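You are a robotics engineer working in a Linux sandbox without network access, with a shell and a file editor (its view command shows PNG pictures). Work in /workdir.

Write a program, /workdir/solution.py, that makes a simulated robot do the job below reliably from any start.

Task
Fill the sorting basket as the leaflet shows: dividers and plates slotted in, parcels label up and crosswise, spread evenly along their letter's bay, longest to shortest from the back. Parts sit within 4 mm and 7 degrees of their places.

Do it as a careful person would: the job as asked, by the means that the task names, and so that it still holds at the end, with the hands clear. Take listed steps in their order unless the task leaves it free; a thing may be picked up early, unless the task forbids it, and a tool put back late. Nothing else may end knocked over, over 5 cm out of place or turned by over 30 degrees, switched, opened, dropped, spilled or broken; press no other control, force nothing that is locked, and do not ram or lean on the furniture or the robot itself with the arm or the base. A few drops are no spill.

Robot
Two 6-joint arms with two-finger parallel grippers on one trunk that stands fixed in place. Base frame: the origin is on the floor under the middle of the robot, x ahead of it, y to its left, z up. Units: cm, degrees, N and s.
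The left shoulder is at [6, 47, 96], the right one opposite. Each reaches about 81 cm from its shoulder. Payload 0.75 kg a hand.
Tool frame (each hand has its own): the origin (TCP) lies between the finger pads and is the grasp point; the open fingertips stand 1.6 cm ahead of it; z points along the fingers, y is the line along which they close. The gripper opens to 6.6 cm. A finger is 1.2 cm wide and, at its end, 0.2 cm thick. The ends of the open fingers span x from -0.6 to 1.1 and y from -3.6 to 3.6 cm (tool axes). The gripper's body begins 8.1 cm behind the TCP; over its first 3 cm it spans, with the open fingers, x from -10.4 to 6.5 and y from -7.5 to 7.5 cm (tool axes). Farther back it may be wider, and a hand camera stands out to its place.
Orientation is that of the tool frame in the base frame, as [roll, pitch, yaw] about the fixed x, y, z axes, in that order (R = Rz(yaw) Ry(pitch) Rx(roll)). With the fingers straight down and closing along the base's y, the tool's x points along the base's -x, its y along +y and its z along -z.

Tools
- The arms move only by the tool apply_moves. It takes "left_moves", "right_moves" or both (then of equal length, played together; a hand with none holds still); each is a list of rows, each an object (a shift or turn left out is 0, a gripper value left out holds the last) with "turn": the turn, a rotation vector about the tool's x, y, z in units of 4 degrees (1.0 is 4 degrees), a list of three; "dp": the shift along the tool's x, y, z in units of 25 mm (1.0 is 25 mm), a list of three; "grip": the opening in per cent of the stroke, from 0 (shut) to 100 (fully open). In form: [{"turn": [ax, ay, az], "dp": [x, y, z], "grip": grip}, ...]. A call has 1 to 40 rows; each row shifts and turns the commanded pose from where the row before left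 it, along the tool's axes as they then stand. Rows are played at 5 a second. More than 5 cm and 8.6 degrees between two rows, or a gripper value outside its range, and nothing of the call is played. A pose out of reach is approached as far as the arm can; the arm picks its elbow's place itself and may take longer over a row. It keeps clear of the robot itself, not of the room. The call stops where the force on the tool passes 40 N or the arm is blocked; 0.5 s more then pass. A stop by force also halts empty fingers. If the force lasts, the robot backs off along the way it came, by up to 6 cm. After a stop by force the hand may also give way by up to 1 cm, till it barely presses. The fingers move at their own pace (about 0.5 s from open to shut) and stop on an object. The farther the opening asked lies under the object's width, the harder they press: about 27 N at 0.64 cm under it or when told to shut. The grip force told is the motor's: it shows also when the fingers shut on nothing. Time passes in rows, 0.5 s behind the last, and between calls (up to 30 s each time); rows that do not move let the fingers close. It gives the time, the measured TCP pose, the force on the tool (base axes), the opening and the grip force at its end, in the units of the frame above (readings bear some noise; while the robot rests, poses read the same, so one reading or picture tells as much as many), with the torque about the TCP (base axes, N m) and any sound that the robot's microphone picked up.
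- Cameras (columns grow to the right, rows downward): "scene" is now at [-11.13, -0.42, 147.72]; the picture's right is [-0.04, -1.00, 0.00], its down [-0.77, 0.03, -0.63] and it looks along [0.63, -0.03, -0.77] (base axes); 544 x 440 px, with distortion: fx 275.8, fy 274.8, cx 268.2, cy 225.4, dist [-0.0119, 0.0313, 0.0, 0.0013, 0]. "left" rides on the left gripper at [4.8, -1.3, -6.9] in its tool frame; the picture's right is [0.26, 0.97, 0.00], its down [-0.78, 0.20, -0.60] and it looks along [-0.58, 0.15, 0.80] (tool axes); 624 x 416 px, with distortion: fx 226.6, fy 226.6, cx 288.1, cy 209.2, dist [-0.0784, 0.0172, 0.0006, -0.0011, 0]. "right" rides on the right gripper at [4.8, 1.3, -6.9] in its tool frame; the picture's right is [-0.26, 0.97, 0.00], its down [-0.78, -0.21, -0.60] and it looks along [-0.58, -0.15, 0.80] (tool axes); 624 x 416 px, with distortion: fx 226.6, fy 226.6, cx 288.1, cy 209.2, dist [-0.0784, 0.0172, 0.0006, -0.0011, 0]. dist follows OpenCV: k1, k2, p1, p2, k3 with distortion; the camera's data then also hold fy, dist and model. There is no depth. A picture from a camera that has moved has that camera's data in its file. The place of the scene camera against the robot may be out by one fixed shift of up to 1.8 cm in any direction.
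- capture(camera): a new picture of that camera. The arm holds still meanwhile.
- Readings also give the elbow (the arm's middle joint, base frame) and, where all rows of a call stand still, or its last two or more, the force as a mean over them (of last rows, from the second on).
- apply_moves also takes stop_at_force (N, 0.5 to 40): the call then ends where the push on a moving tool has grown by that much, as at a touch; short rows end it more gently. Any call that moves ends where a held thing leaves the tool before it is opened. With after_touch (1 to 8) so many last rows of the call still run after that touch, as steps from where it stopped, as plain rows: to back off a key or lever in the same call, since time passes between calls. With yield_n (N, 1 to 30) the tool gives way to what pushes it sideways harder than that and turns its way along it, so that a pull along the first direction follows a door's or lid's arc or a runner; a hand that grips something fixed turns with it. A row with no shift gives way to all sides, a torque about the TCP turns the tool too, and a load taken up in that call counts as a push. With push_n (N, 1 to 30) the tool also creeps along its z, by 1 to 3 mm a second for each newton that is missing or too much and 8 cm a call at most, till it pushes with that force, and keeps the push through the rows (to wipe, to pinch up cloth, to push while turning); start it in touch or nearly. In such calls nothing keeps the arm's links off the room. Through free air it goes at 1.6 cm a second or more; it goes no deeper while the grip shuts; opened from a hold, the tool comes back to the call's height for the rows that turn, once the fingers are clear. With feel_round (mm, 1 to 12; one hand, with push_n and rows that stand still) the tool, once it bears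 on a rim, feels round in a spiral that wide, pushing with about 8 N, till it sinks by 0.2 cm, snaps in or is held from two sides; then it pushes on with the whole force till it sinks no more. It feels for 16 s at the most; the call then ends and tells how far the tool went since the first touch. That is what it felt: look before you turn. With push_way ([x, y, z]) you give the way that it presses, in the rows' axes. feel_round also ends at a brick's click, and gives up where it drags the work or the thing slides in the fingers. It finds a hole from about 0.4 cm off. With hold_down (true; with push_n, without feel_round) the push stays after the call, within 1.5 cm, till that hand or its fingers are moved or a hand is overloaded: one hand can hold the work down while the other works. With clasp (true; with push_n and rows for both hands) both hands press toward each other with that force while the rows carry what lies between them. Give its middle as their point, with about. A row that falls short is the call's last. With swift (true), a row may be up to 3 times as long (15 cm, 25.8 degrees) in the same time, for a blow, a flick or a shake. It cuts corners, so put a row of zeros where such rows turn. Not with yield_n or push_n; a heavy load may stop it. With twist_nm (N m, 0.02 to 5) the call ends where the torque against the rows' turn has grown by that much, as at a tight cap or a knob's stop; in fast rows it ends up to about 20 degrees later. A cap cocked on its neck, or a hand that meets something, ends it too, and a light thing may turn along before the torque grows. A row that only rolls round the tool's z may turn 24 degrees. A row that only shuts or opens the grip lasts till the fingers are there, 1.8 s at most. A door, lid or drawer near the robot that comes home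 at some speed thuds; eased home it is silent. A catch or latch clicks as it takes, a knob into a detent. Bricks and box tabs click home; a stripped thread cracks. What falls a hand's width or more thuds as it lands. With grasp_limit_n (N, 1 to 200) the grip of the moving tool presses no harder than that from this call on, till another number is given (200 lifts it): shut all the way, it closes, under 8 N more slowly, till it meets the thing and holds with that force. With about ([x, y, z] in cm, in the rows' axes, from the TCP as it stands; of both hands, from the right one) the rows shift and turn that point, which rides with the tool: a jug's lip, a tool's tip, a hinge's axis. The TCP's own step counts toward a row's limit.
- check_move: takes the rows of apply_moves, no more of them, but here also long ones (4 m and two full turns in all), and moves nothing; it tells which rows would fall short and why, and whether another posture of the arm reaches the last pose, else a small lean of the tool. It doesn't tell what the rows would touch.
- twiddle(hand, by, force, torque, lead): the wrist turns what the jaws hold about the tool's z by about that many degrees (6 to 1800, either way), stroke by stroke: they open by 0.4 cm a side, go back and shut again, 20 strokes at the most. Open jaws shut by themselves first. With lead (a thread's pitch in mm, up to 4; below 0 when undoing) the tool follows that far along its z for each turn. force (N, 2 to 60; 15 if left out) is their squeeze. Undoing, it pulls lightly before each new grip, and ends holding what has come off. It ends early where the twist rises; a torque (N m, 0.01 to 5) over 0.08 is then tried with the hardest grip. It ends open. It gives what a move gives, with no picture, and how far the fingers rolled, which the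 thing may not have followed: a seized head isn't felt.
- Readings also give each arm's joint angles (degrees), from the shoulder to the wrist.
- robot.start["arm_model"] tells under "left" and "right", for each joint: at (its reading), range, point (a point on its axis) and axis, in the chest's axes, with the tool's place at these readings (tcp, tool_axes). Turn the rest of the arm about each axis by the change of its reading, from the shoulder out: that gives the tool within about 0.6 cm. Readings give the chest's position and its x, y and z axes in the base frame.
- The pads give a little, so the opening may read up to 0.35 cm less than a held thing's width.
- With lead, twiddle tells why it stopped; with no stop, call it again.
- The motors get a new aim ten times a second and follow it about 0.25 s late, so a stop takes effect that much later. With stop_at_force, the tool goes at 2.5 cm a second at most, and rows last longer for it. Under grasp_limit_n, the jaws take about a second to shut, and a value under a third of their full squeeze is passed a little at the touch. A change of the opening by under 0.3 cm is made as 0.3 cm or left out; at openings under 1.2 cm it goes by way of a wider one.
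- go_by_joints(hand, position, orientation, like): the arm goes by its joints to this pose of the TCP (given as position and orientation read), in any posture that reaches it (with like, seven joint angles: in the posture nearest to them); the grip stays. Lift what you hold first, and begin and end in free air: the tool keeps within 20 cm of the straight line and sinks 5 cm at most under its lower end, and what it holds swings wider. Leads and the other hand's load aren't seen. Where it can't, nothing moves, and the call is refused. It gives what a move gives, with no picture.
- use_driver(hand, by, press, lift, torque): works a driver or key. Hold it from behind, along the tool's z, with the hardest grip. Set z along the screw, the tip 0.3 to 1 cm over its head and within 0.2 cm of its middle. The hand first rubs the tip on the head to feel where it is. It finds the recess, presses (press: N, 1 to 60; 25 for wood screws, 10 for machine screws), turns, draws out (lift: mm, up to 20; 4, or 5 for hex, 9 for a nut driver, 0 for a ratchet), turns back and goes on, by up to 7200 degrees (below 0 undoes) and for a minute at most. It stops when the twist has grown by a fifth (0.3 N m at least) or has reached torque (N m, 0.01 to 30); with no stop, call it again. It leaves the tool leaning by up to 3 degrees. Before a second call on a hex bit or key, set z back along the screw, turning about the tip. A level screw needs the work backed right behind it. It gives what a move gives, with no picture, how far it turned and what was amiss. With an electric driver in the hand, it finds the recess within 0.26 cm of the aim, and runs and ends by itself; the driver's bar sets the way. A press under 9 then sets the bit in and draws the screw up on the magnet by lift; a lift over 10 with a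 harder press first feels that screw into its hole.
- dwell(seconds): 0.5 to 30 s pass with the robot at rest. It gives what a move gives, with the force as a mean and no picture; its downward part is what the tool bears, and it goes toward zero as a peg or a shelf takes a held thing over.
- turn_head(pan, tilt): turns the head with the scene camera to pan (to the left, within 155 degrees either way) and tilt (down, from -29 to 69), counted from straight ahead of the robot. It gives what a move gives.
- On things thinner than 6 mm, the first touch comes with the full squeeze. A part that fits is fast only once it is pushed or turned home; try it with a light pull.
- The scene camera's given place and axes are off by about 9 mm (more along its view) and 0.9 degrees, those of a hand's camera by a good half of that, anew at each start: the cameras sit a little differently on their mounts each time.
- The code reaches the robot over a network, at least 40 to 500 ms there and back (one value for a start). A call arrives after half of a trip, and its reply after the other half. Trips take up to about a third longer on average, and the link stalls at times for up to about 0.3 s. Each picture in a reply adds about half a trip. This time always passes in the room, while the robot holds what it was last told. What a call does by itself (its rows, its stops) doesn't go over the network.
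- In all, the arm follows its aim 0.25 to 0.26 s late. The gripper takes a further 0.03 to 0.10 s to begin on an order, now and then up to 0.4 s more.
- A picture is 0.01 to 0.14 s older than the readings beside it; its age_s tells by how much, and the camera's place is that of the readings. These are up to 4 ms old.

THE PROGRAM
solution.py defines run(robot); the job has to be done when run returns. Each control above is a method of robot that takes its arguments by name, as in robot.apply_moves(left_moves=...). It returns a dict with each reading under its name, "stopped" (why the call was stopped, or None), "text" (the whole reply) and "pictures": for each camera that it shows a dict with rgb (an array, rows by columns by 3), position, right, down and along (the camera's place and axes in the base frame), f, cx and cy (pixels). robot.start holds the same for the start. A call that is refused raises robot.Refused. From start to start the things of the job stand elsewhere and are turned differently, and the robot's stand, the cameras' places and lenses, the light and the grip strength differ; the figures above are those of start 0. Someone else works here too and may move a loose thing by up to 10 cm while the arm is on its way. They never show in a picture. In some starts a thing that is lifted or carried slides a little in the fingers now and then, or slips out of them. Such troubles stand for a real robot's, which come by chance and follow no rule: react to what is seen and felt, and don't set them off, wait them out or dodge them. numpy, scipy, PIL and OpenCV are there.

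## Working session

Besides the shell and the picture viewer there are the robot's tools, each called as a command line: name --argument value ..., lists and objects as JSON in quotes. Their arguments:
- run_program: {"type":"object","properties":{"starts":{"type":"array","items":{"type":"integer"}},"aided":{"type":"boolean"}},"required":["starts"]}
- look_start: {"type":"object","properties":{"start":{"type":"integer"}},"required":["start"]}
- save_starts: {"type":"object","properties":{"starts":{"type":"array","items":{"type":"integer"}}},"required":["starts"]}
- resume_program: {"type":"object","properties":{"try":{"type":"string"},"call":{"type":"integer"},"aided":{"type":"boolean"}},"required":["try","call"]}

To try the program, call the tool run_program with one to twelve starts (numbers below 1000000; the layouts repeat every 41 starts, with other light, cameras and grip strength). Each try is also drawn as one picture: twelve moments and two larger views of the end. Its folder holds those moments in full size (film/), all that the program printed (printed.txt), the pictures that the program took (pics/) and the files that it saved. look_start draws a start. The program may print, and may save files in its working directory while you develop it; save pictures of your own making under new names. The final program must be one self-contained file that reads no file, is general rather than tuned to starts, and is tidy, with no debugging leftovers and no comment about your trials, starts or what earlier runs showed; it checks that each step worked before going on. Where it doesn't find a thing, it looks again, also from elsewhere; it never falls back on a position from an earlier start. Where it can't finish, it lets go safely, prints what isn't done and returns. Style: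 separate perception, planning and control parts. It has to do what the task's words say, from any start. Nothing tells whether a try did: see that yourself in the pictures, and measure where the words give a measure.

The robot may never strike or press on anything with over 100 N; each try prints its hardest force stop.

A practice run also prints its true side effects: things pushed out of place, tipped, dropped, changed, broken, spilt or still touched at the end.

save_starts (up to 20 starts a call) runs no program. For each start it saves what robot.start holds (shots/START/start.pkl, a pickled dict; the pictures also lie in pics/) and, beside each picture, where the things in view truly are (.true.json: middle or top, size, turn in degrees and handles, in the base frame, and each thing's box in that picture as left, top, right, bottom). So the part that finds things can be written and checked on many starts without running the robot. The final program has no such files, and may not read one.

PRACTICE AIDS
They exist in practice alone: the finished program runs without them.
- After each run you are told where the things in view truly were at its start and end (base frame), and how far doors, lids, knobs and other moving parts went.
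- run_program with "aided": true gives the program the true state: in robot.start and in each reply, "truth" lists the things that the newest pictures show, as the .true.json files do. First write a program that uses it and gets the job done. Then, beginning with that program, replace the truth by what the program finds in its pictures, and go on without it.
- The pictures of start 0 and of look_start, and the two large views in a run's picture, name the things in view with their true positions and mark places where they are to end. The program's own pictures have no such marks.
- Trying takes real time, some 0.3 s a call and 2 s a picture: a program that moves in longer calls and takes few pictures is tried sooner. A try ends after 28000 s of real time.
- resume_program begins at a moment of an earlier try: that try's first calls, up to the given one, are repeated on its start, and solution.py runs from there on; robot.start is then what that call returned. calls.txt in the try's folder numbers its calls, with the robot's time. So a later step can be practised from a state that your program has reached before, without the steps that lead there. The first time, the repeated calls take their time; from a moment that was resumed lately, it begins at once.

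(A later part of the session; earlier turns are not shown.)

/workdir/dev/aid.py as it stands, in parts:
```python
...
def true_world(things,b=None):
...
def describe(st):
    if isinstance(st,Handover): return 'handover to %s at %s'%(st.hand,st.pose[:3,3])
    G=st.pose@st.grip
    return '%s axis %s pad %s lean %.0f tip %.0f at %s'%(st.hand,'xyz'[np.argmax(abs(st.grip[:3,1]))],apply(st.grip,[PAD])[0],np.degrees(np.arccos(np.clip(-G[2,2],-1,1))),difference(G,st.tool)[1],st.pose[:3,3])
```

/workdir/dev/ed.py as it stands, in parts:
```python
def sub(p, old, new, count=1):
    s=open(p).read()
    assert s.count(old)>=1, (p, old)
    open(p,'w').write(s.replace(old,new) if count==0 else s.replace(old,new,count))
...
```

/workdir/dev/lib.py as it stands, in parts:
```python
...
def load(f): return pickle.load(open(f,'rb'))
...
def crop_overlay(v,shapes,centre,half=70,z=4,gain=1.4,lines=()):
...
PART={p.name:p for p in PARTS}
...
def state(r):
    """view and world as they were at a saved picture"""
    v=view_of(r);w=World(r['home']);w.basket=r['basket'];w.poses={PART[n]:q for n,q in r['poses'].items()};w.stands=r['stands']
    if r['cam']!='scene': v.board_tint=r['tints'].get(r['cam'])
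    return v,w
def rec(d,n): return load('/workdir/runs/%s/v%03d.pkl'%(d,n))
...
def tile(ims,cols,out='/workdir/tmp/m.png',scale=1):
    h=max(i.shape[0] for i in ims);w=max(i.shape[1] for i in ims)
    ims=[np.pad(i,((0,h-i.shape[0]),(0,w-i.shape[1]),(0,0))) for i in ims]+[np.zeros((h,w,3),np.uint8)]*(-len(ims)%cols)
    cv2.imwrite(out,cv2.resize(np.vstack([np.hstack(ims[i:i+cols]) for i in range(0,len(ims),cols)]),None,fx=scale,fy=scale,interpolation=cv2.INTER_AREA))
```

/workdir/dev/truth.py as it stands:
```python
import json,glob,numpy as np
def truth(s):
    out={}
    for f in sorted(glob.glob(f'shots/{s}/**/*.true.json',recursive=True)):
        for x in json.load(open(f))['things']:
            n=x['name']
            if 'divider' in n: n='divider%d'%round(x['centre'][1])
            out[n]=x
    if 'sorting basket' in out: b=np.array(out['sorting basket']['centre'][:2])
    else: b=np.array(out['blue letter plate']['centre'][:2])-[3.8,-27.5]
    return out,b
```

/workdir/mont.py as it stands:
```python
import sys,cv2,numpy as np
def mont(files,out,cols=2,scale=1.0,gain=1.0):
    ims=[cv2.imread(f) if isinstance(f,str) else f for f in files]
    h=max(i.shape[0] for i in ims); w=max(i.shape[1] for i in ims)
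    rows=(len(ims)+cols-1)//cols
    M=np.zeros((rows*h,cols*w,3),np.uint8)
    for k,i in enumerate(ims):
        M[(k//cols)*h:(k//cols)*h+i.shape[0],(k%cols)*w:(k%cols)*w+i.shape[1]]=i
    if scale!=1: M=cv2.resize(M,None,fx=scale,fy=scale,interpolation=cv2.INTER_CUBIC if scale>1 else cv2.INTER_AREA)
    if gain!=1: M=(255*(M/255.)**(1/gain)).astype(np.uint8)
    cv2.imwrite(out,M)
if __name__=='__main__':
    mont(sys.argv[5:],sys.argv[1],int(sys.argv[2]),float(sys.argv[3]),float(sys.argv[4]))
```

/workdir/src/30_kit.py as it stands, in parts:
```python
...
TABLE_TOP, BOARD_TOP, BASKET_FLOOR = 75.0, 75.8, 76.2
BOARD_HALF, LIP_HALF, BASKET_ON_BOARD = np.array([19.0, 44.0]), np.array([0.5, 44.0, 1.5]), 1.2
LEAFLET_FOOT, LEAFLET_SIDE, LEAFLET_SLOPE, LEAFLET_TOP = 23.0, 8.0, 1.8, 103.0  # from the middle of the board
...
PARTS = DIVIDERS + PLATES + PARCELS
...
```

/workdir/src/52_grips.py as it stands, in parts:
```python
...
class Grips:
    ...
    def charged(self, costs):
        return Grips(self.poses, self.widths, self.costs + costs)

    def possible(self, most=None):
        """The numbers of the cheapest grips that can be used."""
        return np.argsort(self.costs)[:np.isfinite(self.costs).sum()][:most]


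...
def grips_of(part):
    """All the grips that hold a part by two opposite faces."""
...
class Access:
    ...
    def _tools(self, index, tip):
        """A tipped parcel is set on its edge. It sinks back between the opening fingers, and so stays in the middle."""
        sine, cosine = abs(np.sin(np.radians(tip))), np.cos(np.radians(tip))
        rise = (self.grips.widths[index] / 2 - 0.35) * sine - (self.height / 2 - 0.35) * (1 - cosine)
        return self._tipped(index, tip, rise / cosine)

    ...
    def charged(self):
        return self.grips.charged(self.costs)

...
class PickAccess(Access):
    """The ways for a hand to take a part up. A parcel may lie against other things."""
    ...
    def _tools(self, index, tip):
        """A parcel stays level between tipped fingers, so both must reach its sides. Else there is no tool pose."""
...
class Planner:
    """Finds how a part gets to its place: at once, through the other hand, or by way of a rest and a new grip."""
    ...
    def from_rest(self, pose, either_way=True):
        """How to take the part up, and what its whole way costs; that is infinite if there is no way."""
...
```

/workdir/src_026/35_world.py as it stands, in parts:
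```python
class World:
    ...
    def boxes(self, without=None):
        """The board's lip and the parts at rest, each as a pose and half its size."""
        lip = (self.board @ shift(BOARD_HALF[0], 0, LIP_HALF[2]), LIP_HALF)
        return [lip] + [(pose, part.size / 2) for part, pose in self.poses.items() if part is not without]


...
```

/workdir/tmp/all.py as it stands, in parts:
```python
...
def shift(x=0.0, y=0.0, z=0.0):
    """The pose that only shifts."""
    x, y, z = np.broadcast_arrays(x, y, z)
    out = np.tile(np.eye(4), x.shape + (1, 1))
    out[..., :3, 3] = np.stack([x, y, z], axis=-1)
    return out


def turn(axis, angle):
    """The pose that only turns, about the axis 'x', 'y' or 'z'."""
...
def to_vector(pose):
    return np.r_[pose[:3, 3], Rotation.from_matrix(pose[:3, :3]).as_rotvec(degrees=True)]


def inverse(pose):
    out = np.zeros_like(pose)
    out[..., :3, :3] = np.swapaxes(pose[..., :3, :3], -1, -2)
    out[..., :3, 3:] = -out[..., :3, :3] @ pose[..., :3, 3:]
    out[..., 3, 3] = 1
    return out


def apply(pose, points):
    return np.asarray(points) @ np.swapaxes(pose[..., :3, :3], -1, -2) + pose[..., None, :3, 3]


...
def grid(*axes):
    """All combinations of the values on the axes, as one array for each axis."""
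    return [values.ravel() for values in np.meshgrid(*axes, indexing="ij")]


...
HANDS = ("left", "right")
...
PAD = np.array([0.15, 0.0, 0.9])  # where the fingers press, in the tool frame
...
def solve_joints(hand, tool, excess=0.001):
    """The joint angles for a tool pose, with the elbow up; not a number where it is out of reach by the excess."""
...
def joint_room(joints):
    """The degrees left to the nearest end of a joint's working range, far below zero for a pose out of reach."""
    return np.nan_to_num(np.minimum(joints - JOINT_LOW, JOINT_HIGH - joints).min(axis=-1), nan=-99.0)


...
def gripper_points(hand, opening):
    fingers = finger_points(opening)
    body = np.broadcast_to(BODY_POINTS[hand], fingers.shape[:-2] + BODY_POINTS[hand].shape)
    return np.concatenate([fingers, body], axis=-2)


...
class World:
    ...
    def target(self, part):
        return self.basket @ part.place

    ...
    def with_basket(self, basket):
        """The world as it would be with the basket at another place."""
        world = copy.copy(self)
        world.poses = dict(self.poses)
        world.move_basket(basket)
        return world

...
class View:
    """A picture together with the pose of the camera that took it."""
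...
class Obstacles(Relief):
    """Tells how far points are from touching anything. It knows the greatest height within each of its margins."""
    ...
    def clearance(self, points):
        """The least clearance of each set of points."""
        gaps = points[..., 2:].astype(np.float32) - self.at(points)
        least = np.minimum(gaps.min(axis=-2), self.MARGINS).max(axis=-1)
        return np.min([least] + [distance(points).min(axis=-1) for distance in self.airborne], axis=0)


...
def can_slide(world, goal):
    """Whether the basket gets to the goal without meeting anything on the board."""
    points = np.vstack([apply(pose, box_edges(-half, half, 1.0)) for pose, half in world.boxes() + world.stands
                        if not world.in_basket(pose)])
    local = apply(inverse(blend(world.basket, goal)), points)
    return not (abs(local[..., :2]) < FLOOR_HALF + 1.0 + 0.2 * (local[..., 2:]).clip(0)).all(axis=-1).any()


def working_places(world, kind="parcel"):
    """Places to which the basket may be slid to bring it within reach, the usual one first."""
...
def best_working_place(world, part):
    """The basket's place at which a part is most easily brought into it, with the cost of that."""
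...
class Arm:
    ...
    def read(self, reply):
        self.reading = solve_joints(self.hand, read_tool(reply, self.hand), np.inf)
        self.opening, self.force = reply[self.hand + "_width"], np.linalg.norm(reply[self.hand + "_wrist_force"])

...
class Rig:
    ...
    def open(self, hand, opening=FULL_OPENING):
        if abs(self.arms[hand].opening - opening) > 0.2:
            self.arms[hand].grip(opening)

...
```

```bash
cd /workdir; grep -H -E "STOP" runs/0{16,17,18,19,20,23,24,25,26,27}_*/log.txt | grep -v "force" | cut -c1-200 | head -30; grep -n -B6 -A8 "STOP" runs/024_start3/log.txt | head -50 | cut -c1-200; cat src/60_arm.py
```

```text
runs/016_start0/log.txt:  STOP 756 stopped in row 1 (left hand): the held thing left the tool; the commanded pose is now the measured one
runs/016_start0/log.txt:  STOP 803 stopped in row 1 (left hand): the held thing left the tool; the commanded pose is now the measured one
runs/017_start0/log.txt:  STOP 683 stopped in row 4 (left hand): the held thing left the tool; the commanded pose is now the measured one
runs/017_start0/log.txt:  STOP 685 stopped in row 3 (left hand): the held thing left the tool; the commanded pose is now the measured one
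runs/017_start4/log.txt:  STOP 522 stopped in row 6 (right hand): the arm was blocked; the commanded pose is now the measured one
runs/017_start4/log.txt:  STOP 1068 stopped in row 5 (right hand): the held thing left the tool; the commanded pose is now the measured one
runs/017_start4/log.txt:  STOP 1124 stopped in row 4 (right hand): the held thing left the tool; the commanded pose is now the measured one
runs/024_start13/log.txt:  STOP 438 stopped in row 11 (left hand): the held thing left the tool; the commanded pose is now the measured one
runs/024_start3/log.txt:  STOP 144 stopped in row 6 (right hand): the held thing left the tool; the commanded pose is now the measured one
runs/025_start21/log.txt:  STOP 409 stopped in row 6 (right hand): the held thing left the tool; the commanded pose is now the measured one
runs/025_start5/log.txt:  STOP 359 stopped in row 7 (left hand): the held thing left the tool; the commanded pose is now the measured one
19-  seated [ 0.03  0.05 -0.04  0.21 -0.16  0.42] right
20-  v44 RESULT left divider +0 [0. 0. 0. 0.] truth-est [-0.06 -0.06 -0.  ] yaw 0 tilt 0 (est tilt 0)
21-right divider t=322 real 413 call 132 v45
22- pick right axis y pad [0.  0.  1.9] lean 0 tip 0 at [ 54.72 -40.91  79.7 ]
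23-  v45 confirm moved 0.07 0 truth-est [ 0.08 -0.09 -0.  ] yaw -0 tilt 0 (est tilt 0)
24- put right axis y pad [-0.11  0.    2.01] lean 0 tip 0 at [43.68 -7.02 80.1 ]
25:  STOP 144 stopped in row 6 (right hand): the held thing left the tool; the commanded pose is now the measured one
26-  EXC Trouble('a move was stopped: stopped in row 6 (right hand): the held thing left the tool; the commanded pose is now the measured one')
27-  TROUBLE t=343 real 429 call 144 v46 NoneType: None
28-
29-  RELOCATE t=345 real 430 call 146 v46
30-  SEARCH right divider [ 53.19 -34.96  91.8 ] t=354 real 436 call 150 v48
31-  SEARCHED [ 53.36 -36.33  76.01  89.91   3.37   3.35] truth-est [ 0.3  -0.47  1.59] yaw 65 tilt 90 (est tilt 90) t=385 real 457 call 161 v53
32-  EXC NoWay('no way to bring the right divider to its place')
33-plate A t=385 real 457 call 161 v53
# ======================================================================================================================
# Control: one arm
# ======================================================================================================================

class Slack:
    """Learns how far each joint rests from its command: it sags under weight and trails by its friction."""

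    # For each joint: a constant part, a part for each kg cm of weight, the trail, and the trail for each kg cm.
    TYPICAL = np.array([(0, 0, 0.12, 0), (0, 0.0095, 0.1, 0.006), (0, 0.009, 0.4, 0), (0, 0.04, 0.2, 0),
                        (0, 0.03, 0.2, 0), (0, 0, 0.2, 0)])
    SPREAD = np.array([(0.05, 0, 0.1, 0), (0.2, 0.002, 0.2, 0.002), (0.2, 0.004, 0.2, 0.002), (0.1, 0.02, 0.1, 0.01),
                       (0.15, 0.02, 0.1, 0.01), (0.05, 0, 0.1, 0)])
    SCATTER = np.array([0.13, 0.2, 0.3, 0.2, 0.22, 0.22])

    def __init__(self, hand):
        self.hand = hand
        self.weights, self.doubt = self.TYPICAL.copy(), None
        self.distrust()

    def distrust(self):
        """Makes it as quick to learn as at first."""
        self.doubt = np.array([np.diag(row ** 2) for row in self.SPREAD])

    def _terms(self, joints, direction):
        moment = gravity_moments(self.hand, joints)
        return np.stack([np.ones_like(moment), moment, -direction + 0 * moment, -direction * abs(moment)], axis=-1)

    def predict(self, joints, direction=0.0):
        """Reading minus command, for joints that move in these directions; 0 stands for a joint that stays."""
        return (self._terms(joints, direction) * self.weights).sum(axis=-1)

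    def learn(self, joints, direction, seen):
        scatter = self.SCATTER.copy()
        scatter[1:3] *= max(72 / (joints[2] - 11), 1.0)  # shoulder and elbow land less surely in a stretched arm
        for joint, terms in enumerate(self._terms(joints, direction)):
            if direction[joint]:
                self.doubt[joint, 0, 0] += 0.02 ** 2
                spread = self.doubt[joint] @ terms
                gain = spread / (terms @ spread + scatter[joint] ** 2)
                self.weights[joint] += gain * np.clip(seen[joint] - terms @ self.weights[joint], -0.8, 0.8)
                self.doubt[joint] -= np.outer(gain, spread)


def play(robot, commands, **options):
    """Plays joint commands as rows, given for one arm or for both."""
    rows = {arm.hand + "_moves": arm.rows(mine) for arm, mine in commands.items()}
    count = max(map(len, rows.values()))
    rows = {name: mine + [{"dp": [0, 0, 0]}] * (count - len(mine)) for name, mine in rows.items()}
    for first in range(0, count, 40):
        reply = robot.apply_moves(**{name: mine[first:first + 40] for name, mine in rows.items()}, **options)
        for arm, mine in commands.items():
            arm.read(reply)
            arm.command = arm.at_ease if reply["stopped"] else mine[-1]
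        if reply["stopped"]:
            raise Trouble(f"a move was stopped: {reply['stopped']}")


class Arm:
    """Moves one arm to true tool poses, making up for its errors, sag and friction."""

    def __init__(self, robot, hand, calibration):
        self.robot, self.hand, self.calibration = robot, hand, calibration
        self.slack = Slack(hand)
        self.reading = self.opening = self.force = None
        self.read(robot.start)
        self.command = self.at_ease

    def read(self, reply):
        self.reading = solve_joints(self.hand, read_tool(reply, self.hand), np.inf)
        self.opening, self.force = reply[self.hand + "_width"], np.linalg.norm(reply[self.hand + "_wrist_force"])

    @property
    def at_ease(self):
        """The command under which the arm stays where it is and presses on nothing."""
        return self.reading - self.slack.predict(self.reading)

    @property
    def model(self):
        return self.calibration.models[self.hand]

    @property
    def joints(self):
        return self.model.joints(self.reading)

    @property
    def tool(self):
        return self.model.tool(self.reading)

    def rows(self, commands):
        poses = tool_pose(self.hand, np.vstack([self.command, commands]))
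        stops = [poses[0], *np.concatenate([blend(a, b, 4.9, 8.5) for a, b in zip(poses, poses[1:])])]
        steps = [to_vector(inverse(a) @ b) for a, b in zip(stops, stops[1:])]
        return [{"dp": (step[:3] / 2.5).tolist(), "turn": (step[3:] / 4).tolist()} for step in steps]

    def commands_under_load(self, motions):
        """Commands that take the tool along with these motions of the room, keeping the lead that a load needs."""
        path = solve_joints(self.hand, motions @ self.tool)
        if np.isnan(path).any():
            raise Trouble(f"the {self.hand} arm cannot reach there")
        return self.command + self.model.reading(path) - self.reading

    def relax(self):
        play(self.robot, {self: [self.at_ease]})

    def follow(self, path, speed=4.0, free=True, **options):
        """Runs along a path of true joint angles at up to this many cm a row. In free air it learns its slack."""
        start = self.reading
        path = np.vstack([start, self.model.reading(np.atleast_2d(path))])
        reach = np.r_[0, np.cumsum(np.linalg.norm(np.diff(path, axis=0) * JOINT_LEVER, axis=1) + 1e-9)]
        easing = [speed / 2] if reach[-1] > speed else []
        steps = easing + [speed] * int(np.ceil(max(reach[-1] / speed - 1, 0))) + easing + [speed / 4]
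        stations = np.cumsum(steps) / sum(steps) * reach[-1]
        aims = np.column_stack([np.interp(stations, reach, column) for column in path.T])
        direction, reached, directions = np.zeros(6), start, []
        for aim in aims:
            moves = (abs(aim - reached) > 0.1) | ((aim - reached) * direction > 0)
            direction, reached = np.where(moves, np.sign(aim - reached), direction), np.where(moves, aim, reached)
            directions.append(direction)
        play(self.robot, {self: aims - self.slack.predict(aims, np.array(directions))}, **options)
        if free:
            if not alike(*tool_pose(self.hand, np.array([self.reading, aims[-1]])), 1.3 if self.force > 10 else 3.0, 7):
                self.relax()
                raise Trouble(f"something is in the way of the {self.hand} arm")
            last_stretch = aims[-1] - np.vstack([start, aims])[-4:][0]
            self.slack.learn(self.reading, direction * (last_stretch * direction > 0.7), self.reading - self.command)

    def through(self, poses, speed=2.0, **options):
        """Moves the tool through those of the poses that it can reach."""
        path = solve_joints(self.hand, np.asarray(poses))
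        path = path[~np.isnan(path).any(axis=1)]
        if not len(path):
            raise Trouble(f"the {self.hand} arm cannot reach there")
        self.follow(path, speed, **options)

    def line(self, goal, speed=2.0, **options):
        self.through(blend(self.tool, goal), speed, **options)

    def sinks(self, poses, lag):
        """Takes the tool slowly down through poses. Tells whether it ends less than the lag over the last of them."""
        self.through([*blend(self.tool, poses[0]), *poses[1:]], 0.75, free=False)
        return (self.tool - poses[-1])[2, 3] < lag

    def draw_up(self, height):
        """Raises the tool in steps so short that it cannot pull hard. Tells whether it got that high."""
        start = self.tool
        while (risen := (self.tool - start)[2, 3]) < height:
            self.line(shift(z=risen + 1.3) @ start, 0.9, free=False)
            if (self.tool - start)[2, 3] < risen + 0.4:
                self.relax()
                return False
        return True

    def settle(self, goal, tolerance, point=(0, 0, 0), tries=8, free=True):
        """Corrects the pose until a point of the tool is within the tolerances (x, y, z and the turns about them).

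        Every command lands with some scatter, so only the joints that are worth it are moved.
        """
        def error(reading):
            tool = self.model.tool(reading)
            place = apply(goal, [point])[0] - apply(tool, [point])[0]
            return np.r_[place, to_vector(goal @ inverse(tool))[3:]] / tolerance

        choices = [np.array(choice, bool) for choice in itertools.product((0, 1), repeat=6)][1:]
        for _ in range(tries):
            wrong = error(self.reading)
            if max(np.hypot(*wrong[:2]), *abs(wrong[2:])) < 1:
                return
            effect = np.column_stack([(wrong - error(self.reading + 0.1 * axis)) / 0.1 for axis in np.eye(6)])
            scatter = ((effect * Slack.SCATTER) ** 2).sum(axis=0)
            steps = np.zeros((len(choices), 6))
            for step, choice in zip(steps, choices):
                part = effect[:, choice]
                step[choice] = np.linalg.solve(part.T @ part + 0.1 * np.eye(choice.sum()), part.T @ wrong)
            step = steps[np.argmin(((steps @ effect.T - wrong) ** 2).sum(axis=1) + 0.5 * (steps != 0) @ scatter)]
            before, direction = self.reading, np.sign(step)
            play(self.robot, {self: [before + step - self.slack.predict(before, direction)]})
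            if free:
                self.slack.learn(self.reading, direction, self.reading - self.command)

    def grip(self, opening, limit=200.0):
        """Opens or shuts the fingers, pressing with no more than the limit."""
        row = {"grip": float(np.clip(100 * opening / FULL_OPENING, 0, 100))}
        self.read(self.robot.apply_moves(**{self.hand + "_moves": [row]}, grasp_limit_n=limit))
```

```bash
cd /workdir; for f in 024_start13 024_start3 025_start21 025_start5; do echo == $f; grep -B5 -A8 "STOP.*left the tool" runs/$f/log.txt | grep -E " pick|SEARCH |put| pass" | cut -c1-150; n=$(grep "STOP.*left the tool" runs/$f/log.txt | awk '{print $2}'); grep -E "^($((n-5))|$((n-4))|$((n-3))|$((n-2))|$((n-1))|$n) " runs/$f/trace.txt | cut -c1-110; done; cat src/62_rig.py
```

```text
== 024_start13
 pick left axis y pad [ 1.4  0.  -0.4] lean 0 tip 0 at [31.13 43.5  77.3 ]
  SEARCH long parcel [30.43 43.3  83.08] t=875 real 983 call 445 v98
 pick left axis y pad [ 1.4  0.  -0.4] lean 0 tip 0 at [31.13 44.07 77.3 ]
433 847.1 confirm long parcel {'left_moves': 1} ["left joints allow a turn about the tool's z of: [80.0, -260.
434 849.2 confirm long parcel {'left_moves': 7} ["left joints allow a turn about the tool's z of: [80.0, -260.
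435 850.0 confirm long parcel {'left_moves': 1} ["left joints allow a turn about the tool's z of: [80.0, -260.
436 850.9 confirm long parcel {'left_moves': 1} ["left joints allow a turn about the tool's z of: [80.0, -260.
437 852.9 confirm long parcel {'left_moves': 1, 'grasp_limit_n': 15.0} ["left joints allow a turn about the to
438 855.6 confirm long parcel {'left_moves': 12} ["left joints allow a turn about the tool's z of: [80.0, -260
== 024_start3
 pick right axis y pad [0.  0.  1.9] lean 0 tip 0 at [ 54.72 -40.91  79.7 ]
 put right axis y pad [-0.11  0.    2.01] lean 0 tip 0 at [43.68 -7.02 80.1 ]
  SEARCH right divider [ 53.19 -34.96  91.8 ] t=354 real 436 call 150 v48
139 334.9 confirm right divider {'right_moves': 4} ["right joints allow a turn about the tool's z of: [170.0, 
140 336.4 confirm right divider {'right_moves': 4} ["right joints allow a turn about the tool's z of: [170.0, 
141 338.0 confirm right divider {'right_moves': 4} ["right joints allow a turn about the tool's z of: [170.0, 
142 339.6 confirm right divider {'right_moves': 4} ["right joints allow a turn about the tool's z of: [170.0, 
143 340.5 confirm right divider {'right_moves': 1} ["right joints allow a turn about the tool's z of: [170.0, 
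144 342.9 confirm right divider {'right_moves': 23} ["right joints allow a turn about the tool's z of: [160.0,
== 025_start21
 pick right axis y pad [-0.7  0.   0.4] lean 0 tip 7 at [ 26.09 -32.06  77.09]
  SEARCH wide parcel [ 25.85 -31.82  80.37] t=843 real 885 call 416 v94
 pick right axis y pad [0.  0.  0.4] lean 0 tip 7 at [ 25.78 -31.97  77.1 ]
405 820.1 confirm wide parcel {'right_moves': 6} ["right joints allow a turn about the tool's z of: [230.0, -1
406 822.5 confirm wide parcel {'right_moves': 9} ["right joints allow a turn about the tool's z of: [240.0, -1
407 823.3 confirm wide parcel {'right_moves': 1} ["right joints allow a turn about the tool's z of: [240.0, -1
408 824.7 confirm wide parcel {'right_moves': 1, 'grasp_limit_n': 15.0} ["right joints allow a turn about the 
409 826.6 confirm wide parcel {'right_moves': 16} ["right joints allow a turn about the tool's z of: [230.0, -
== 025_start5
 pick left axis y pad [1.4 0.  0.4] lean 10 tip 7 at [62.89 22.21 76.7 ]
  SEARCH tiny parcel [62.35 22.23 82.73] t=701 real 756 call 367 v86
 pick left axis y pad [1.4 0.  0.4] lean 10 tip 7 at [62.56 21.45 76.7 ]
354 676.9 confirm tiny parcel {'left_moves': 1, 'grasp_limit_n': 200.0} ["left joints allow a turn about the t
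355 678.3 confirm tiny parcel {'left_moves': 4} ["left joints allow a turn about the tool's z of: [90.0, -260.
356 679.1 confirm tiny parcel {'left_moves': 1} ["left joints allow a turn about the tool's z of: [90.0, -260.
357 680.7 confirm tiny parcel {'left_moves': 5} ["left joints allow a turn about the tool's z of: [90.0, -260.
358 682.4 confirm tiny parcel {'left_moves': 1, 'grasp_limit_n': 15.0} ["left joints allow a turn about the to
359 685.4 confirm tiny parcel {'left_moves': 7} ["left joints allow a turn about the tool's z of: [90.0, -260.
# ======================================================================================================================
# Control: both arms in the known world
# ======================================================================================================================

@dataclass
class Held:
    part: Part
    grip: np.ndarray  # the tool's pose in the part's frame
    width: float
    origin: np.ndarray  # the pose from which the part was taken

    def __post_init__(self):
        self.first_grip = self.grip

    @property
    def final_grip(self):
        """The grip once the part is in place. A slot swings a plate back a little about the line between the fingers."""
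        give = 0.0 if self.part.kind != "plate" else 10.0 if self.width > 1 else 3.0
        swing = to_vector(inverse(self.grip) @ self.first_grip)[4]
        return self.grip @ shift(*PAD) @ turn("y", np.clip(swing, -give, give)) @ shift(*-PAD)


class Rig:
    """Takes the hands where they are wanted, one at a time, with the other arm out of the way."""

    PARKING = {hand: solve_joints(hand, shift(31, 46 * SIDE[hand], 108) @ turn("y", 180)) for hand in HANDS}

    def __init__(self, robot):
        self.robot = robot
        self.calibration = Calibration(robot.start)
        self.arms = {hand: Arm(robot, hand, self.calibration) for hand in HANDS}
        self.held = dict.fromkeys(HANDS)
        self.world = None

    def holder(self):
        return next((hand for hand in HANDS if self.held[hand]), None)

    def points(self, hand):
        """Points on the gripper and on what it holds, in the tool frame."""
        points, held = gripper_points(hand, self.arms[hand].opening), self.held[hand]
        return np.vstack([points, held_points(held.part, held.grip)]) if held else points

    def obstacles(self, hand):
        obstacles, rival = Obstacles(self.world), other(hand)
        arm, held = self.arms[rival], self.held[rival]
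        if not self.parked(rival):
            to_tool = inverse(arm.tool)
            obstacles.airborne.append(lambda p: gripper_distance(rival, apply(to_tool, p), arm.opening, arm.opening))
            if held:
                half = held.part.size / 2
                obstacles.airborne.append(lambda p: box_distance(apply(held.grip @ to_tool, p), -half, half))
        return obstacles

    def parked(self, hand):
        return travel(self.arms[hand].joints, self.PARKING[hand]) < 9

    def speed(self, hand):
        return 3.0 if self.held[hand] else 4.5

    def route(self, hand, joints):
        arm = self.arms[hand]
        arm.follow(plan_route(self.obstacles(hand), hand, arm.joints, joints, self.points(hand)), self.speed(hand))

    def park(self, *hands):
        for hand in sorted(hands, key=lambda hand: -self.arms[hand].tool[2, 3]):
            if not self.parked(hand):
                self.route(hand, self.PARKING[hand])

    def go(self, hand, tool):
        self.park(other(hand))
        self.route(hand, solve_joints(hand, tool))

    def open(self, hand, opening=FULL_OPENING):
        if abs(self.arms[hand].opening - opening) > 0.2:
            self.arms[hand].grip(opening)

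    def viewpoints(self, hand, target, distances, lowest=0.0):
        obstacles = self.obstacles(hand) if self.held[other(hand)] else Obstacles(self.world)
        return find_viewpoints(obstacles, hand, self.arms[hand].model.mount, np.asarray(target, float), distances,
                               self.points(hand), lowest)

    def go_to_view(self, hand, viewpoints, costs):
        """Goes to the cheapest viewpoint to which the arm has a route. Tells whether there is one."""
        arm = self.arms[hand]
        for best in np.argsort(costs + 0.02 * travel(viewpoints.joints, arm.joints))[:min(np.isfinite(costs).sum(), 4)]:
            if not self.held[other(hand)]:
                self.park(other(hand))
            try:
                route = plan_route(self.obstacles(hand), hand, arm.joints, viewpoints.joints[best], self.points(hand))
            except Trouble:
                continue
            arm.follow(route, self.speed(hand))
            return True
        return False
```

```bash
cd /workdir; cat > tmp/lf.py <<'E'
exec(open('/workdir/dev/lib.py').read())
ims=[]
for s in (31,4,20,10,2,12):
    st=load('/workdir/shots/%d/start.pkl'%s);v=View(st['pictures']['scene']);T,b=truth(s)
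    print(s,b,[ (k,t.get('centre'),t.get('size'),t.get('yaw'),t.get('tilt')) for k,t in T.items() if 'leaf' in k])
    ims.append(cv2.resize(v.rgb[:300,:,::-1],None,fx=1.15,fy=1.15))
tile(ims,3)
E
python3 tmp/lf.py
```

```text
31 [41.2  1. ] []
4 [61.2  1. ] []
20 [ 41.2 -14. ] []
10 [56.2  6. ] []
2 [46.2  6. ] []
12 [41.2 -9. ] []
```

View /workdir/tmp/m.png

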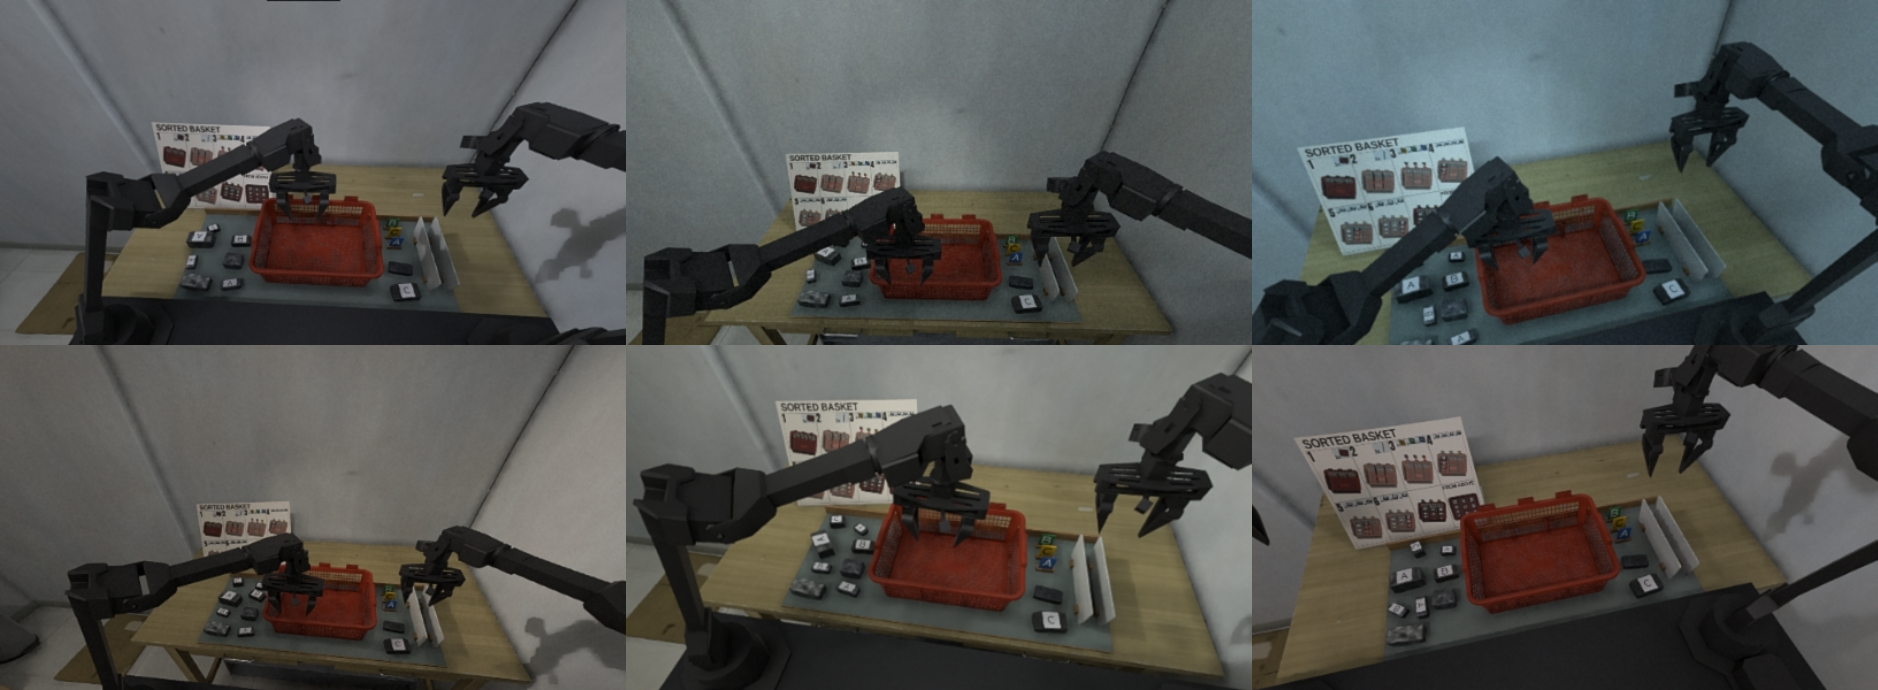

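```bash
cd /workdir; cat dev/t2.py | head -50; cat > tmp/lf2.py <<'E'
exec(open('/workdir/dev/lib.py').read())
T,b=truth(31);w=true_world(T.values(),b);p=PART['stubby parcel']
print(to_vector(inverse(w.board)@w.poses[p]))
for q in PARTS:
    if q is not p: w.poses[q]=w.target(q)
for side in (8,14,16,17,18):
    LEAFLET_SIDE=side
    for pl in working_places(w)[:1]:
        W=w.with_basket(pl);t0=time.time();r,c=Planner(W,p,W.target(p)).from_rest(W.poses[p]);print(side,pl[:2,3],c,r and describe(r),'%.0f s'%(time.time()-t0))
    if not np.isfinite(c): c,pl=best_working_place(w,p);print('   best',c,pl[:2,3])
E
python3 tmp/lf2.py
```

```text
exec(open('/workdir/dev/lib.py').read())
def lean(r): 
    G=r.pose@r.grip
    return 'l%d/t%d'%(round(np.degrees(np.arccos(np.clip(-G[2,2],-1,1)))),round(difference(G,r.tool)[1]))
def ax(g): return 'xyz'[np.argmax(abs(g[:3,1]))]
def sim(s,kinds,limit):
    T,b=truth(s);w=true_world(T.values(),b);out=[]
    if b[0]>43: w.basket=working_places(w)[0]
    t0=time.time()
    for p in PARTS:
        if p not in w.poses: continue
        if p.kind[:2] not in kinds: w.poses[p]=w.target(p);continue
        txt=p.name.split()[0 if p.kind!='plate' else 1]+':';c0=None
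        try:
            for it in range(4):
                r,c=Planner(w,p,w.target(p)).from_rest(w.poses[p])
                if c>30:
                    c2,pl=best_working_place(w,p)
                    if c2<c-5: w.move_basket(pl);txt+=' SLIDE%s'%np.round((pl-w.home)[:2,3]);c0=99
                    r,c=Planner(w,p,w.target(p)).from_rest(w.poses[p])
                if not r: raise Trouble()
                c0=c0 or c;P=Planner(w,p,w.target(p));h,g,wd=r.hand,r.grip,r.width
                txt+=' %.0f %s%s(%s)'%(c,h[0],ax(g),lean(r))
                for k in range(3):
                    st=P.from_hand(h,g,wd)
                    if st is None: raise Trouble()
                    if isinstance(st,Handover): h,g,wd=st.hand,st.grip,st.width;txt+='>>%s%s'%(h[0],ax(g))
                    else: break
                w.poses[p]=st.pose;done=difference(st.pose,w.target(p))[0]<.01
                txt+='->%s(%s)'%('T' if done else 'R%d,%d'%tuple(st.pose[:2,3]),lean(st))
                if done: break
        except Trouble as e:
            txt+=' FAIL';w.poses[p]=w.target(p);c0=99
        if c0>limit: out.append(txt)
    print(s,b,'%.0fs'%(time.time()-t0),' | '.join(out),flush=True)
if __name__=='__main__':
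    for s in map(int,sys.argv[3:]): sim(s,sys.argv[1],float(sys.argv[2]))
[ 21.7  13.2   0.6   0.    0.  -50. ]
8 [40. -1.] inf None 0 s
   best inf [41.2  1. ]
14 [40. -1.] inf None 0 s
   best inf [41.2  1. ]
16 [40. -1.] inf None 0 s
   best inf [41.2  1. ]
17 [40. -1.] inf None 0 s
   best inf [41.2  1. ]
18 [40. -1.] inf None 0 s
   best inf [41.2  1. ]
```

```bash
cd /workdir; cat > tmp/lip.py <<'E'
exec(open('/workdir/dev/lib.py').read())
ims=[]
for d,n in (('026_start6',72),('026_start6',73),('026_start6',74),('026_start6',75),('026_start27',70),('026_start27',72)):
    v,w=state(rec(d,n));y0=-27.5
    L=[]
    for x,z,c in ((18,3,(0,0,255)),(19,3,(0,255,0)),(20,3,(255,0,0)),(18,0,(0,255,255)),(19,-.8,(255,0,255))):
        L.append((apply(w.board,[(x,y,z) for y in np.arange(-40,-18,.5)]),c))
    im=crop_overlay(v,[],apply(w.board,[(18.5,-33,2)])[0],half=70,z=4,lines=L);cv2.putText(im,'cam x %.1f'%(inverse(w.board)@v.pose)[0,3],(4,16),0,.55,(0,0,255),2);ims.append(im)
tile(ims,3)
E
python3 tmp/lip.py
```

```text
(no output)
```

View /workdir/tmp/m.png

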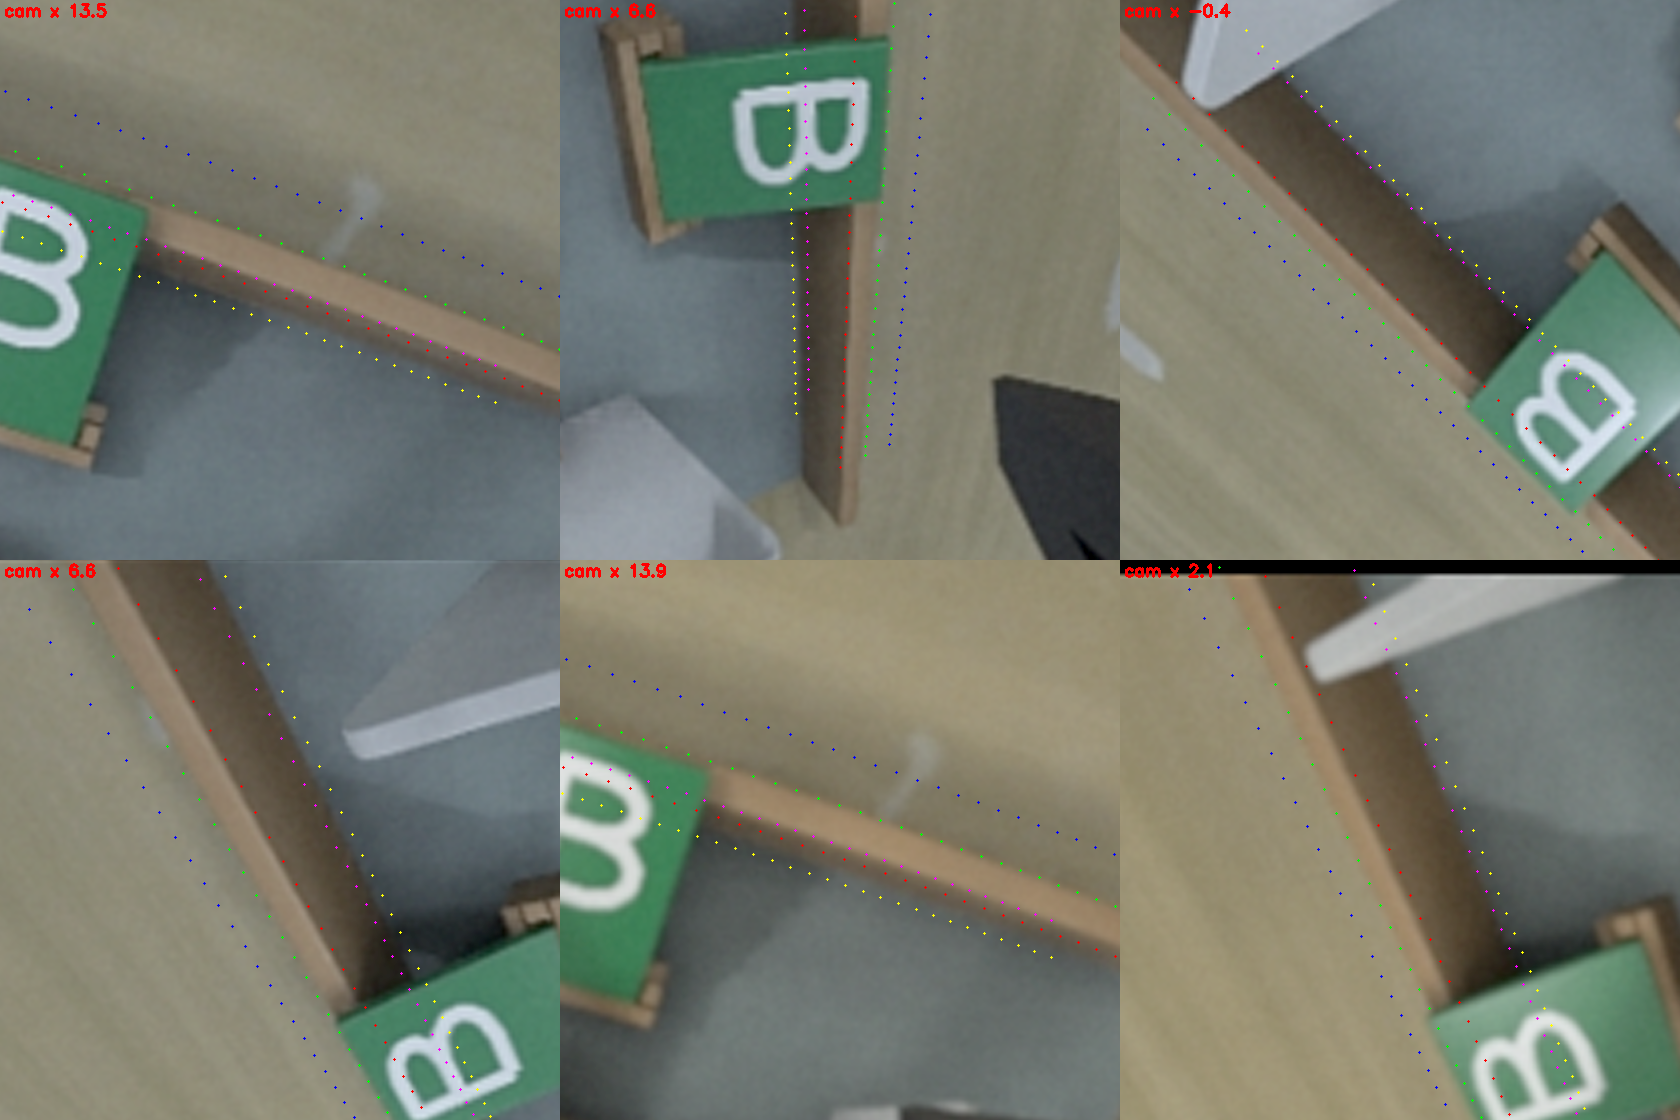

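```bash
cd /workdir; cat > tmp/p1.py <<'E'
import sys;sys.path.insert(0,'/workdir/dev')
from ed import *
sub('/workdir/src/30_kit.py','np.array([0.5, 44.0, 1.5])','np.array([0.4, 44.0, 1.5])')
sub('/workdir/src/35_world.py','shift(BOARD_HALF[0], 0, LIP_HALF[2])','shift(BOARD_HALF[0] - LIP_HALF[0], 0, LIP_HALF[2])')
E
python3 tmp/p1.py; python3 tmp/lf2.py; cat > tmp/lf3.py <<'E'
exec(open('/workdir/dev/lib.py').read())
T,b=truth(31);w=true_world(T.values(),b);p=PART['stubby parcel'];print(T['stubby parcel'])
for q in PARTS:
    if q is not p: w.poses[q]=w.target(q)
q=w.poses[p]
for side in (8,16.5):
  LEAFLET_SIDE=side
  for h in HANDS:
    ob=Obstacles(w,p);G=grips_of(p);A=PickAccess(ob,h,p,q,G)
    for tip in (0,7,-7,13,-13,19,-19):
        idx=np.nonzero((abs((q@G.poses)[:,2,1])<.6)&((q@G.poses)[:,2,2]<-.25))[0]
        tools=A._tools(idx,tip);ok=~np.isnan(tools).any((1,2));idx,tools=idx[ok],tools[ok]
        if not len(idx): continue
        room=joint_room(solve_joints(h,tools))>0
        cl=ob.clearance(apply(tools,gripper_points(h,np.minimum(G.widths[idx]+.9,6.6))))
        print(side,h,tip,'picks',len(A.charged().possible()),'reach',room.sum(),'clear',(cl>.24).sum(),'both',(room&(cl>.24)).sum(),(room&(cl>=0)).sum())
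E
python3 tmp/lf3.py
```

```text
[ 21.7  13.2   0.6   0.    0.  -50. ]
8 [40. -1.] inf None 0 s
   best inf [41.2  1. ]
14 [40. -1.] inf None 0 s
   best inf [41.2  1. ]
16 [40. -1.] inf None 0 s
   best inf [41.2  1. ]
17 [40. -1.] inf None 0 s
   best inf [41.2  1. ]
18 [40. -1.] inf None 0 s
   best inf [41.2  1. ]
{'name': 'stubby parcel', 'centre': [61.7, 14.2, 76.4], 'size': [4.9, 3.3, 2.8], 'yaw': -50.0, 'tilt': 0, 'foot_top_z': [75.0, 77.8]}
8 left 0 picks 0 reach 145 clear 0 both 0 0
8 left 7 picks 0 reach 109 clear 0 both 0 0
8 left -7 picks 0 reach 109 clear 0 both 0 0
8 left 13 picks 0 reach 89 clear 0 both 0 0
8 left -13 picks 0 reach 89 clear 0 both 0 0
8 left 19 picks 0 reach 51 clear 0 both 0 0
8 left -19 picks 0 reach 61 clear 0 both 0 0
8 right 0 picks 0 reach 0 clear 0 both 0 0
8 right 7 picks 0 reach 0 clear 0 both 0 0
8 right -7 picks 0 reach 0 clear 0 both 0 0
8 right 13 picks 0 reach 0 clear 0 both 0 0
8 right -13 picks 0 reach 0 clear 0 both 0 0
8 right 19 picks 0 reach 0 clear 0 both 0 0
8 right -19 picks 0 reach 0 clear 0 both 0 0
16.5 left 0 picks 0 reach 145 clear 30 both 0 0
16.5 left 7 picks 0 reach 109 clear 18 both 0 0
16.5 left -7 picks 0 reach 109 clear 18 both 0 0
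16.5 left 13 picks 0 reach 89 clear 11 both 0 0
16.5 left -13 picks 0 reach 89 clear 13 both 0 0
16.5 left 19 picks 0 reach 51 clear 9 both 0 0
16.5 left -19 picks 0 reach 61 clear 7 both 0 0
16.5 right 0 picks 0 reach 0 clear 30 both 0 0
16.5 right 7 picks 0 reach 0 clear 16 both 0 0
16.5 right -7 picks 0 reach 0 clear 20 both 0 0
16.5 right 13 picks 0 reach 0 clear 9 both 0 0
16.5 right -13 picks 0 reach 0 clear 15 both 0 0
16.5 right 19 picks 0 reach 0 clear 6 both 0 0
16.5 right -19 picks 0 reach 0 clear 13 both 0 0
```

```bash
cd /workdir; cat > tmp/lf3.py <<'E'
exec(open('/workdir/dev/lib.py').read())
T,b=truth(31);w=true_world(T.values(),b);p=PART['stubby parcel']
for q in PARTS:
    if q is not p: w.poses[q]=w.target(q)
q=w.poses[p];h='left'
for side in (8,16.5):
  LEAFLET_SIDE=side;ob=Obstacles(w,p)
  for axis in (1,0):
   for z in (0.4,0.9,1.3):
    x,ang,roll,tip,yaw=grid((0,.7,1.4,1.9) if axis else (-.8,0,.8),range(-60,61,5),(0,180),(0,7,-7,13,-13),(0,10,-10,20,-20))
    g=shift(x*axis,x*(1-axis),z)@turn('z',yaw+90*(1-axis))@turn('y',180+ang)@turn('x',tip)@turn('z',roll)@shift(*-PAD)
    tools=q@g;room=joint_room(solve_joints(h,tools))>0;i=np.nonzero(room)[0]
    wd=p.size[axis]
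    cl=np.concatenate([ob.clearance(apply(tools[k],gripper_points(h,np.minimum(wd/np.cos(np.radians(yaw[k]))+1.1*abs(np.tan(np.radians(yaw[k])))+.9,6.6)))) for k in np.array_split(i,20)])
    ok=i[cl>.24]
    print(side,'axis',axis,'z',z,'reach',len(i),'clear',len(ok),[(x[k],int(ang[k]),int(roll[k]),int(tip[k]),int(yaw[k]),float(c)) for k,c in sorted(zip(ok,cl[cl>.24]),key=lambda kc:abs(tip[kc[0]])+abs(yaw[kc[0]]))[:4]])
E
python3 tmp/lf3.py | sed 's/np.float64//g'
```

```text
8 axis 1 z 0.4 reach 1272 clear 0 []
8 axis 1 z 0.9 reach 1302 clear 0 []
8 axis 1 z 1.3 reach 1325 clear 0 []
8 axis 0 z 0.4 reach 333 clear 0 []
8 axis 0 z 0.9 reach 350 clear 0 []
8 axis 0 z 1.3 reach 362 clear 0 []
16.5 axis 1 z 0.4 reach 1272 clear 0 []
16.5 axis 1 z 0.9 reach 1302 clear 0 []
16.5 axis 1 z 1.3 reach 1325 clear 0 []
16.5 axis 0 z 0.4 reach 333 clear 0 []
16.5 axis 0 z 0.9 reach 350 clear 0 []
16.5 axis 0 z 1.3 reach 362 clear 0 []
```

```bash
cd /workdir; cat > tmp/lf3.py <<'E'
exec(open('/workdir/dev/lib.py').read())
T,b=truth(31);w0=true_world(T.values(),b);p=PART['stubby parcel']
for q in PARTS:
    if q is not p: w0.poses[q]=w0.target(q)
q=w0.poses[p];h='left'
for side in (8,16.5):
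 LEAFLET_SIDE=side
 for sh in ((-5,-4),(-5,-8),(-7,-4),(-7,-8),(-3,-12),(-30,-30)):
  w=w0.with_basket(w0.home@shift(*sh));ob=Obstacles(w,p);out=[]
  for axis,z in ((1,.4),(1,.9),(1,1.3),(0,.4),(0,1.3)):
    x,ang,roll,tip=grid((0,.7,1.4,1.9) if axis else (-.8,0,.8),range(-60,61,5),(0,180),(0,7,-7,13,-13))
    g=shift(x*axis,x*(1-axis),z)@turn('z',90*(1-axis))@turn('y',180+ang)@turn('x',tip)@turn('z',roll)@shift(*-PAD)
    tools=q@g;room=joint_room(solve_joints(h,tools))>0;i=np.nonzero(room)[0]
    cl=ob.clearance(apply(tools[i],gripper_points(h,p.size[axis]+.9)))
    ok=i[cl>.24]
    out.append((axis,z,len(ok),[(float(x[k]),int(ang[k]),int(roll[k]),int(tip[k])) for k in sorted(ok,key=lambda k:abs(tip[k]))[:1]]))
  print(side,sh,can_slide(w0,w.basket),[o for o in out if o[2]])
E
python3 tmp/lf3.py | sed 's/np.float64//g'
```

```text
8 (-5, -4) True []
8 (-5, -8) False []
8 (-7, -4) True []
8 (-7, -8) False []
8 (-3, -12) False []
8 (-30, -30) False []
16.5 (-5, -4) True []
16.5 (-5, -8) False []
16.5 (-7, -4) True []
16.5 (-7, -8) False []
16.5 (-3, -12) False []
16.5 (-30, -30) False []
```

```bash
cd /workdir; cat > tmp/lf3.py <<'E'
exec(open('/workdir/dev/lib.py').read())
T,b=truth(31);w0=true_world(T.values(),b);p=PART['stubby parcel']
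for q in PARTS:
    if q is not p: w0.poses[q]=w0.target(q)
q=w0.poses[p];h='left'
for side in (8,16.5):
  LEAFLET_SIDE=side
  for sh in ((-1.2,-2),(-5,-4)):
    w=w0.with_basket(w0.home@shift(*sh));ob=Obstacles(w,p);print('side',side,sh)
    for yaw in (-90,-70,-50,-30,-10,10):
        row=[]
        for dx,dy in ((0,0),(1,0),(2,0),(3,0),(0,2),(1,2),(0,-3),(1.5,-3),(0,-6),(1.5,-6)):
            Q=shift(dx,dy)@q@turn('z',yaw+50)
            row.append(len(PickAccess(ob,h,p,Q,grips_of(p)).charged().possible()))
        print('  ',yaw,row)
E
python3 tmp/lf3.py | sed 's/np.float64//g'
```

```text
side 8 (-1.2, -2)
   -90 [0, 0, 0, 0, 0, 0, 0, 0, 0, 0]
   -70 [0, 0, 0, 0, 0, 0, 0, 0, 0, 0]
   -50 [0, 0, 0, 0, 0, 0, 0, 0, 0, 0]
   -30 [0, 0, 0, 0, 0, 0, 0, 0, 0, 0]
   -10 [0, 0, 0, 0, 0, 0, 0, 0, 0, 0]
   10 [0, 0, 0, 0, 0, 0, 0, 0, 0, 0]
side 8 (-5, -4)
   -90 [0, 0, 0, 0, 0, 0, 0, 0, 0, 0]
   -70 [0, 0, 0, 0, 0, 0, 0, 0, 0, 0]
   -50 [0, 0, 0, 0, 0, 0, 0, 0, 0, 0]
   -30 [0, 0, 0, 0, 0, 0, 0, 0, 0, 0]
   -10 [0, 0, 0, 0, 0, 0, 0, 0, 0, 0]
   10 [0, 0, 0, 0, 0, 0, 0, 0, 0, 0]
side 16.5 (-1.2, -2)
   -90 [0, 0, 0, 0, 0, 0, 0, 0, 0, 0]
   -70 [0, 0, 0, 0, 0, 0, 0, 0, 0, 0]
   -50 [0, 0, 0, 0, 0, 0, 0, 0, 0, 0]
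   -30 [0, 0, 0, 0, 0, 0, 0, 0, 0, 0]
   -10 [0, 0, 0, 0, 0, 0, 0, 0, 0, 0]
   10 [0, 0, 0, 0, 0, 0, 0, 0, 0, 0]
side 16.5 (-5, -4)
   -90 [0, 0, 0, 0, 0, 0, 0, 0, 0, 0]
   -70 [0, 0, 0, 0, 0, 0, 0, 0, 0, 0]
   -50 [0, 0, 0, 0, 0, 0, 0, 0, 0, 0]
   -30 [0, 0, 0, 0, 0, 0, 0, 3, 0, 0]
   -10 [3, 2, 2, 0, 0, 0, 0, 2, 0, 0]
   10 [0, 0, 0, 0, 0, 0, 0, 0, 0, 0]
```

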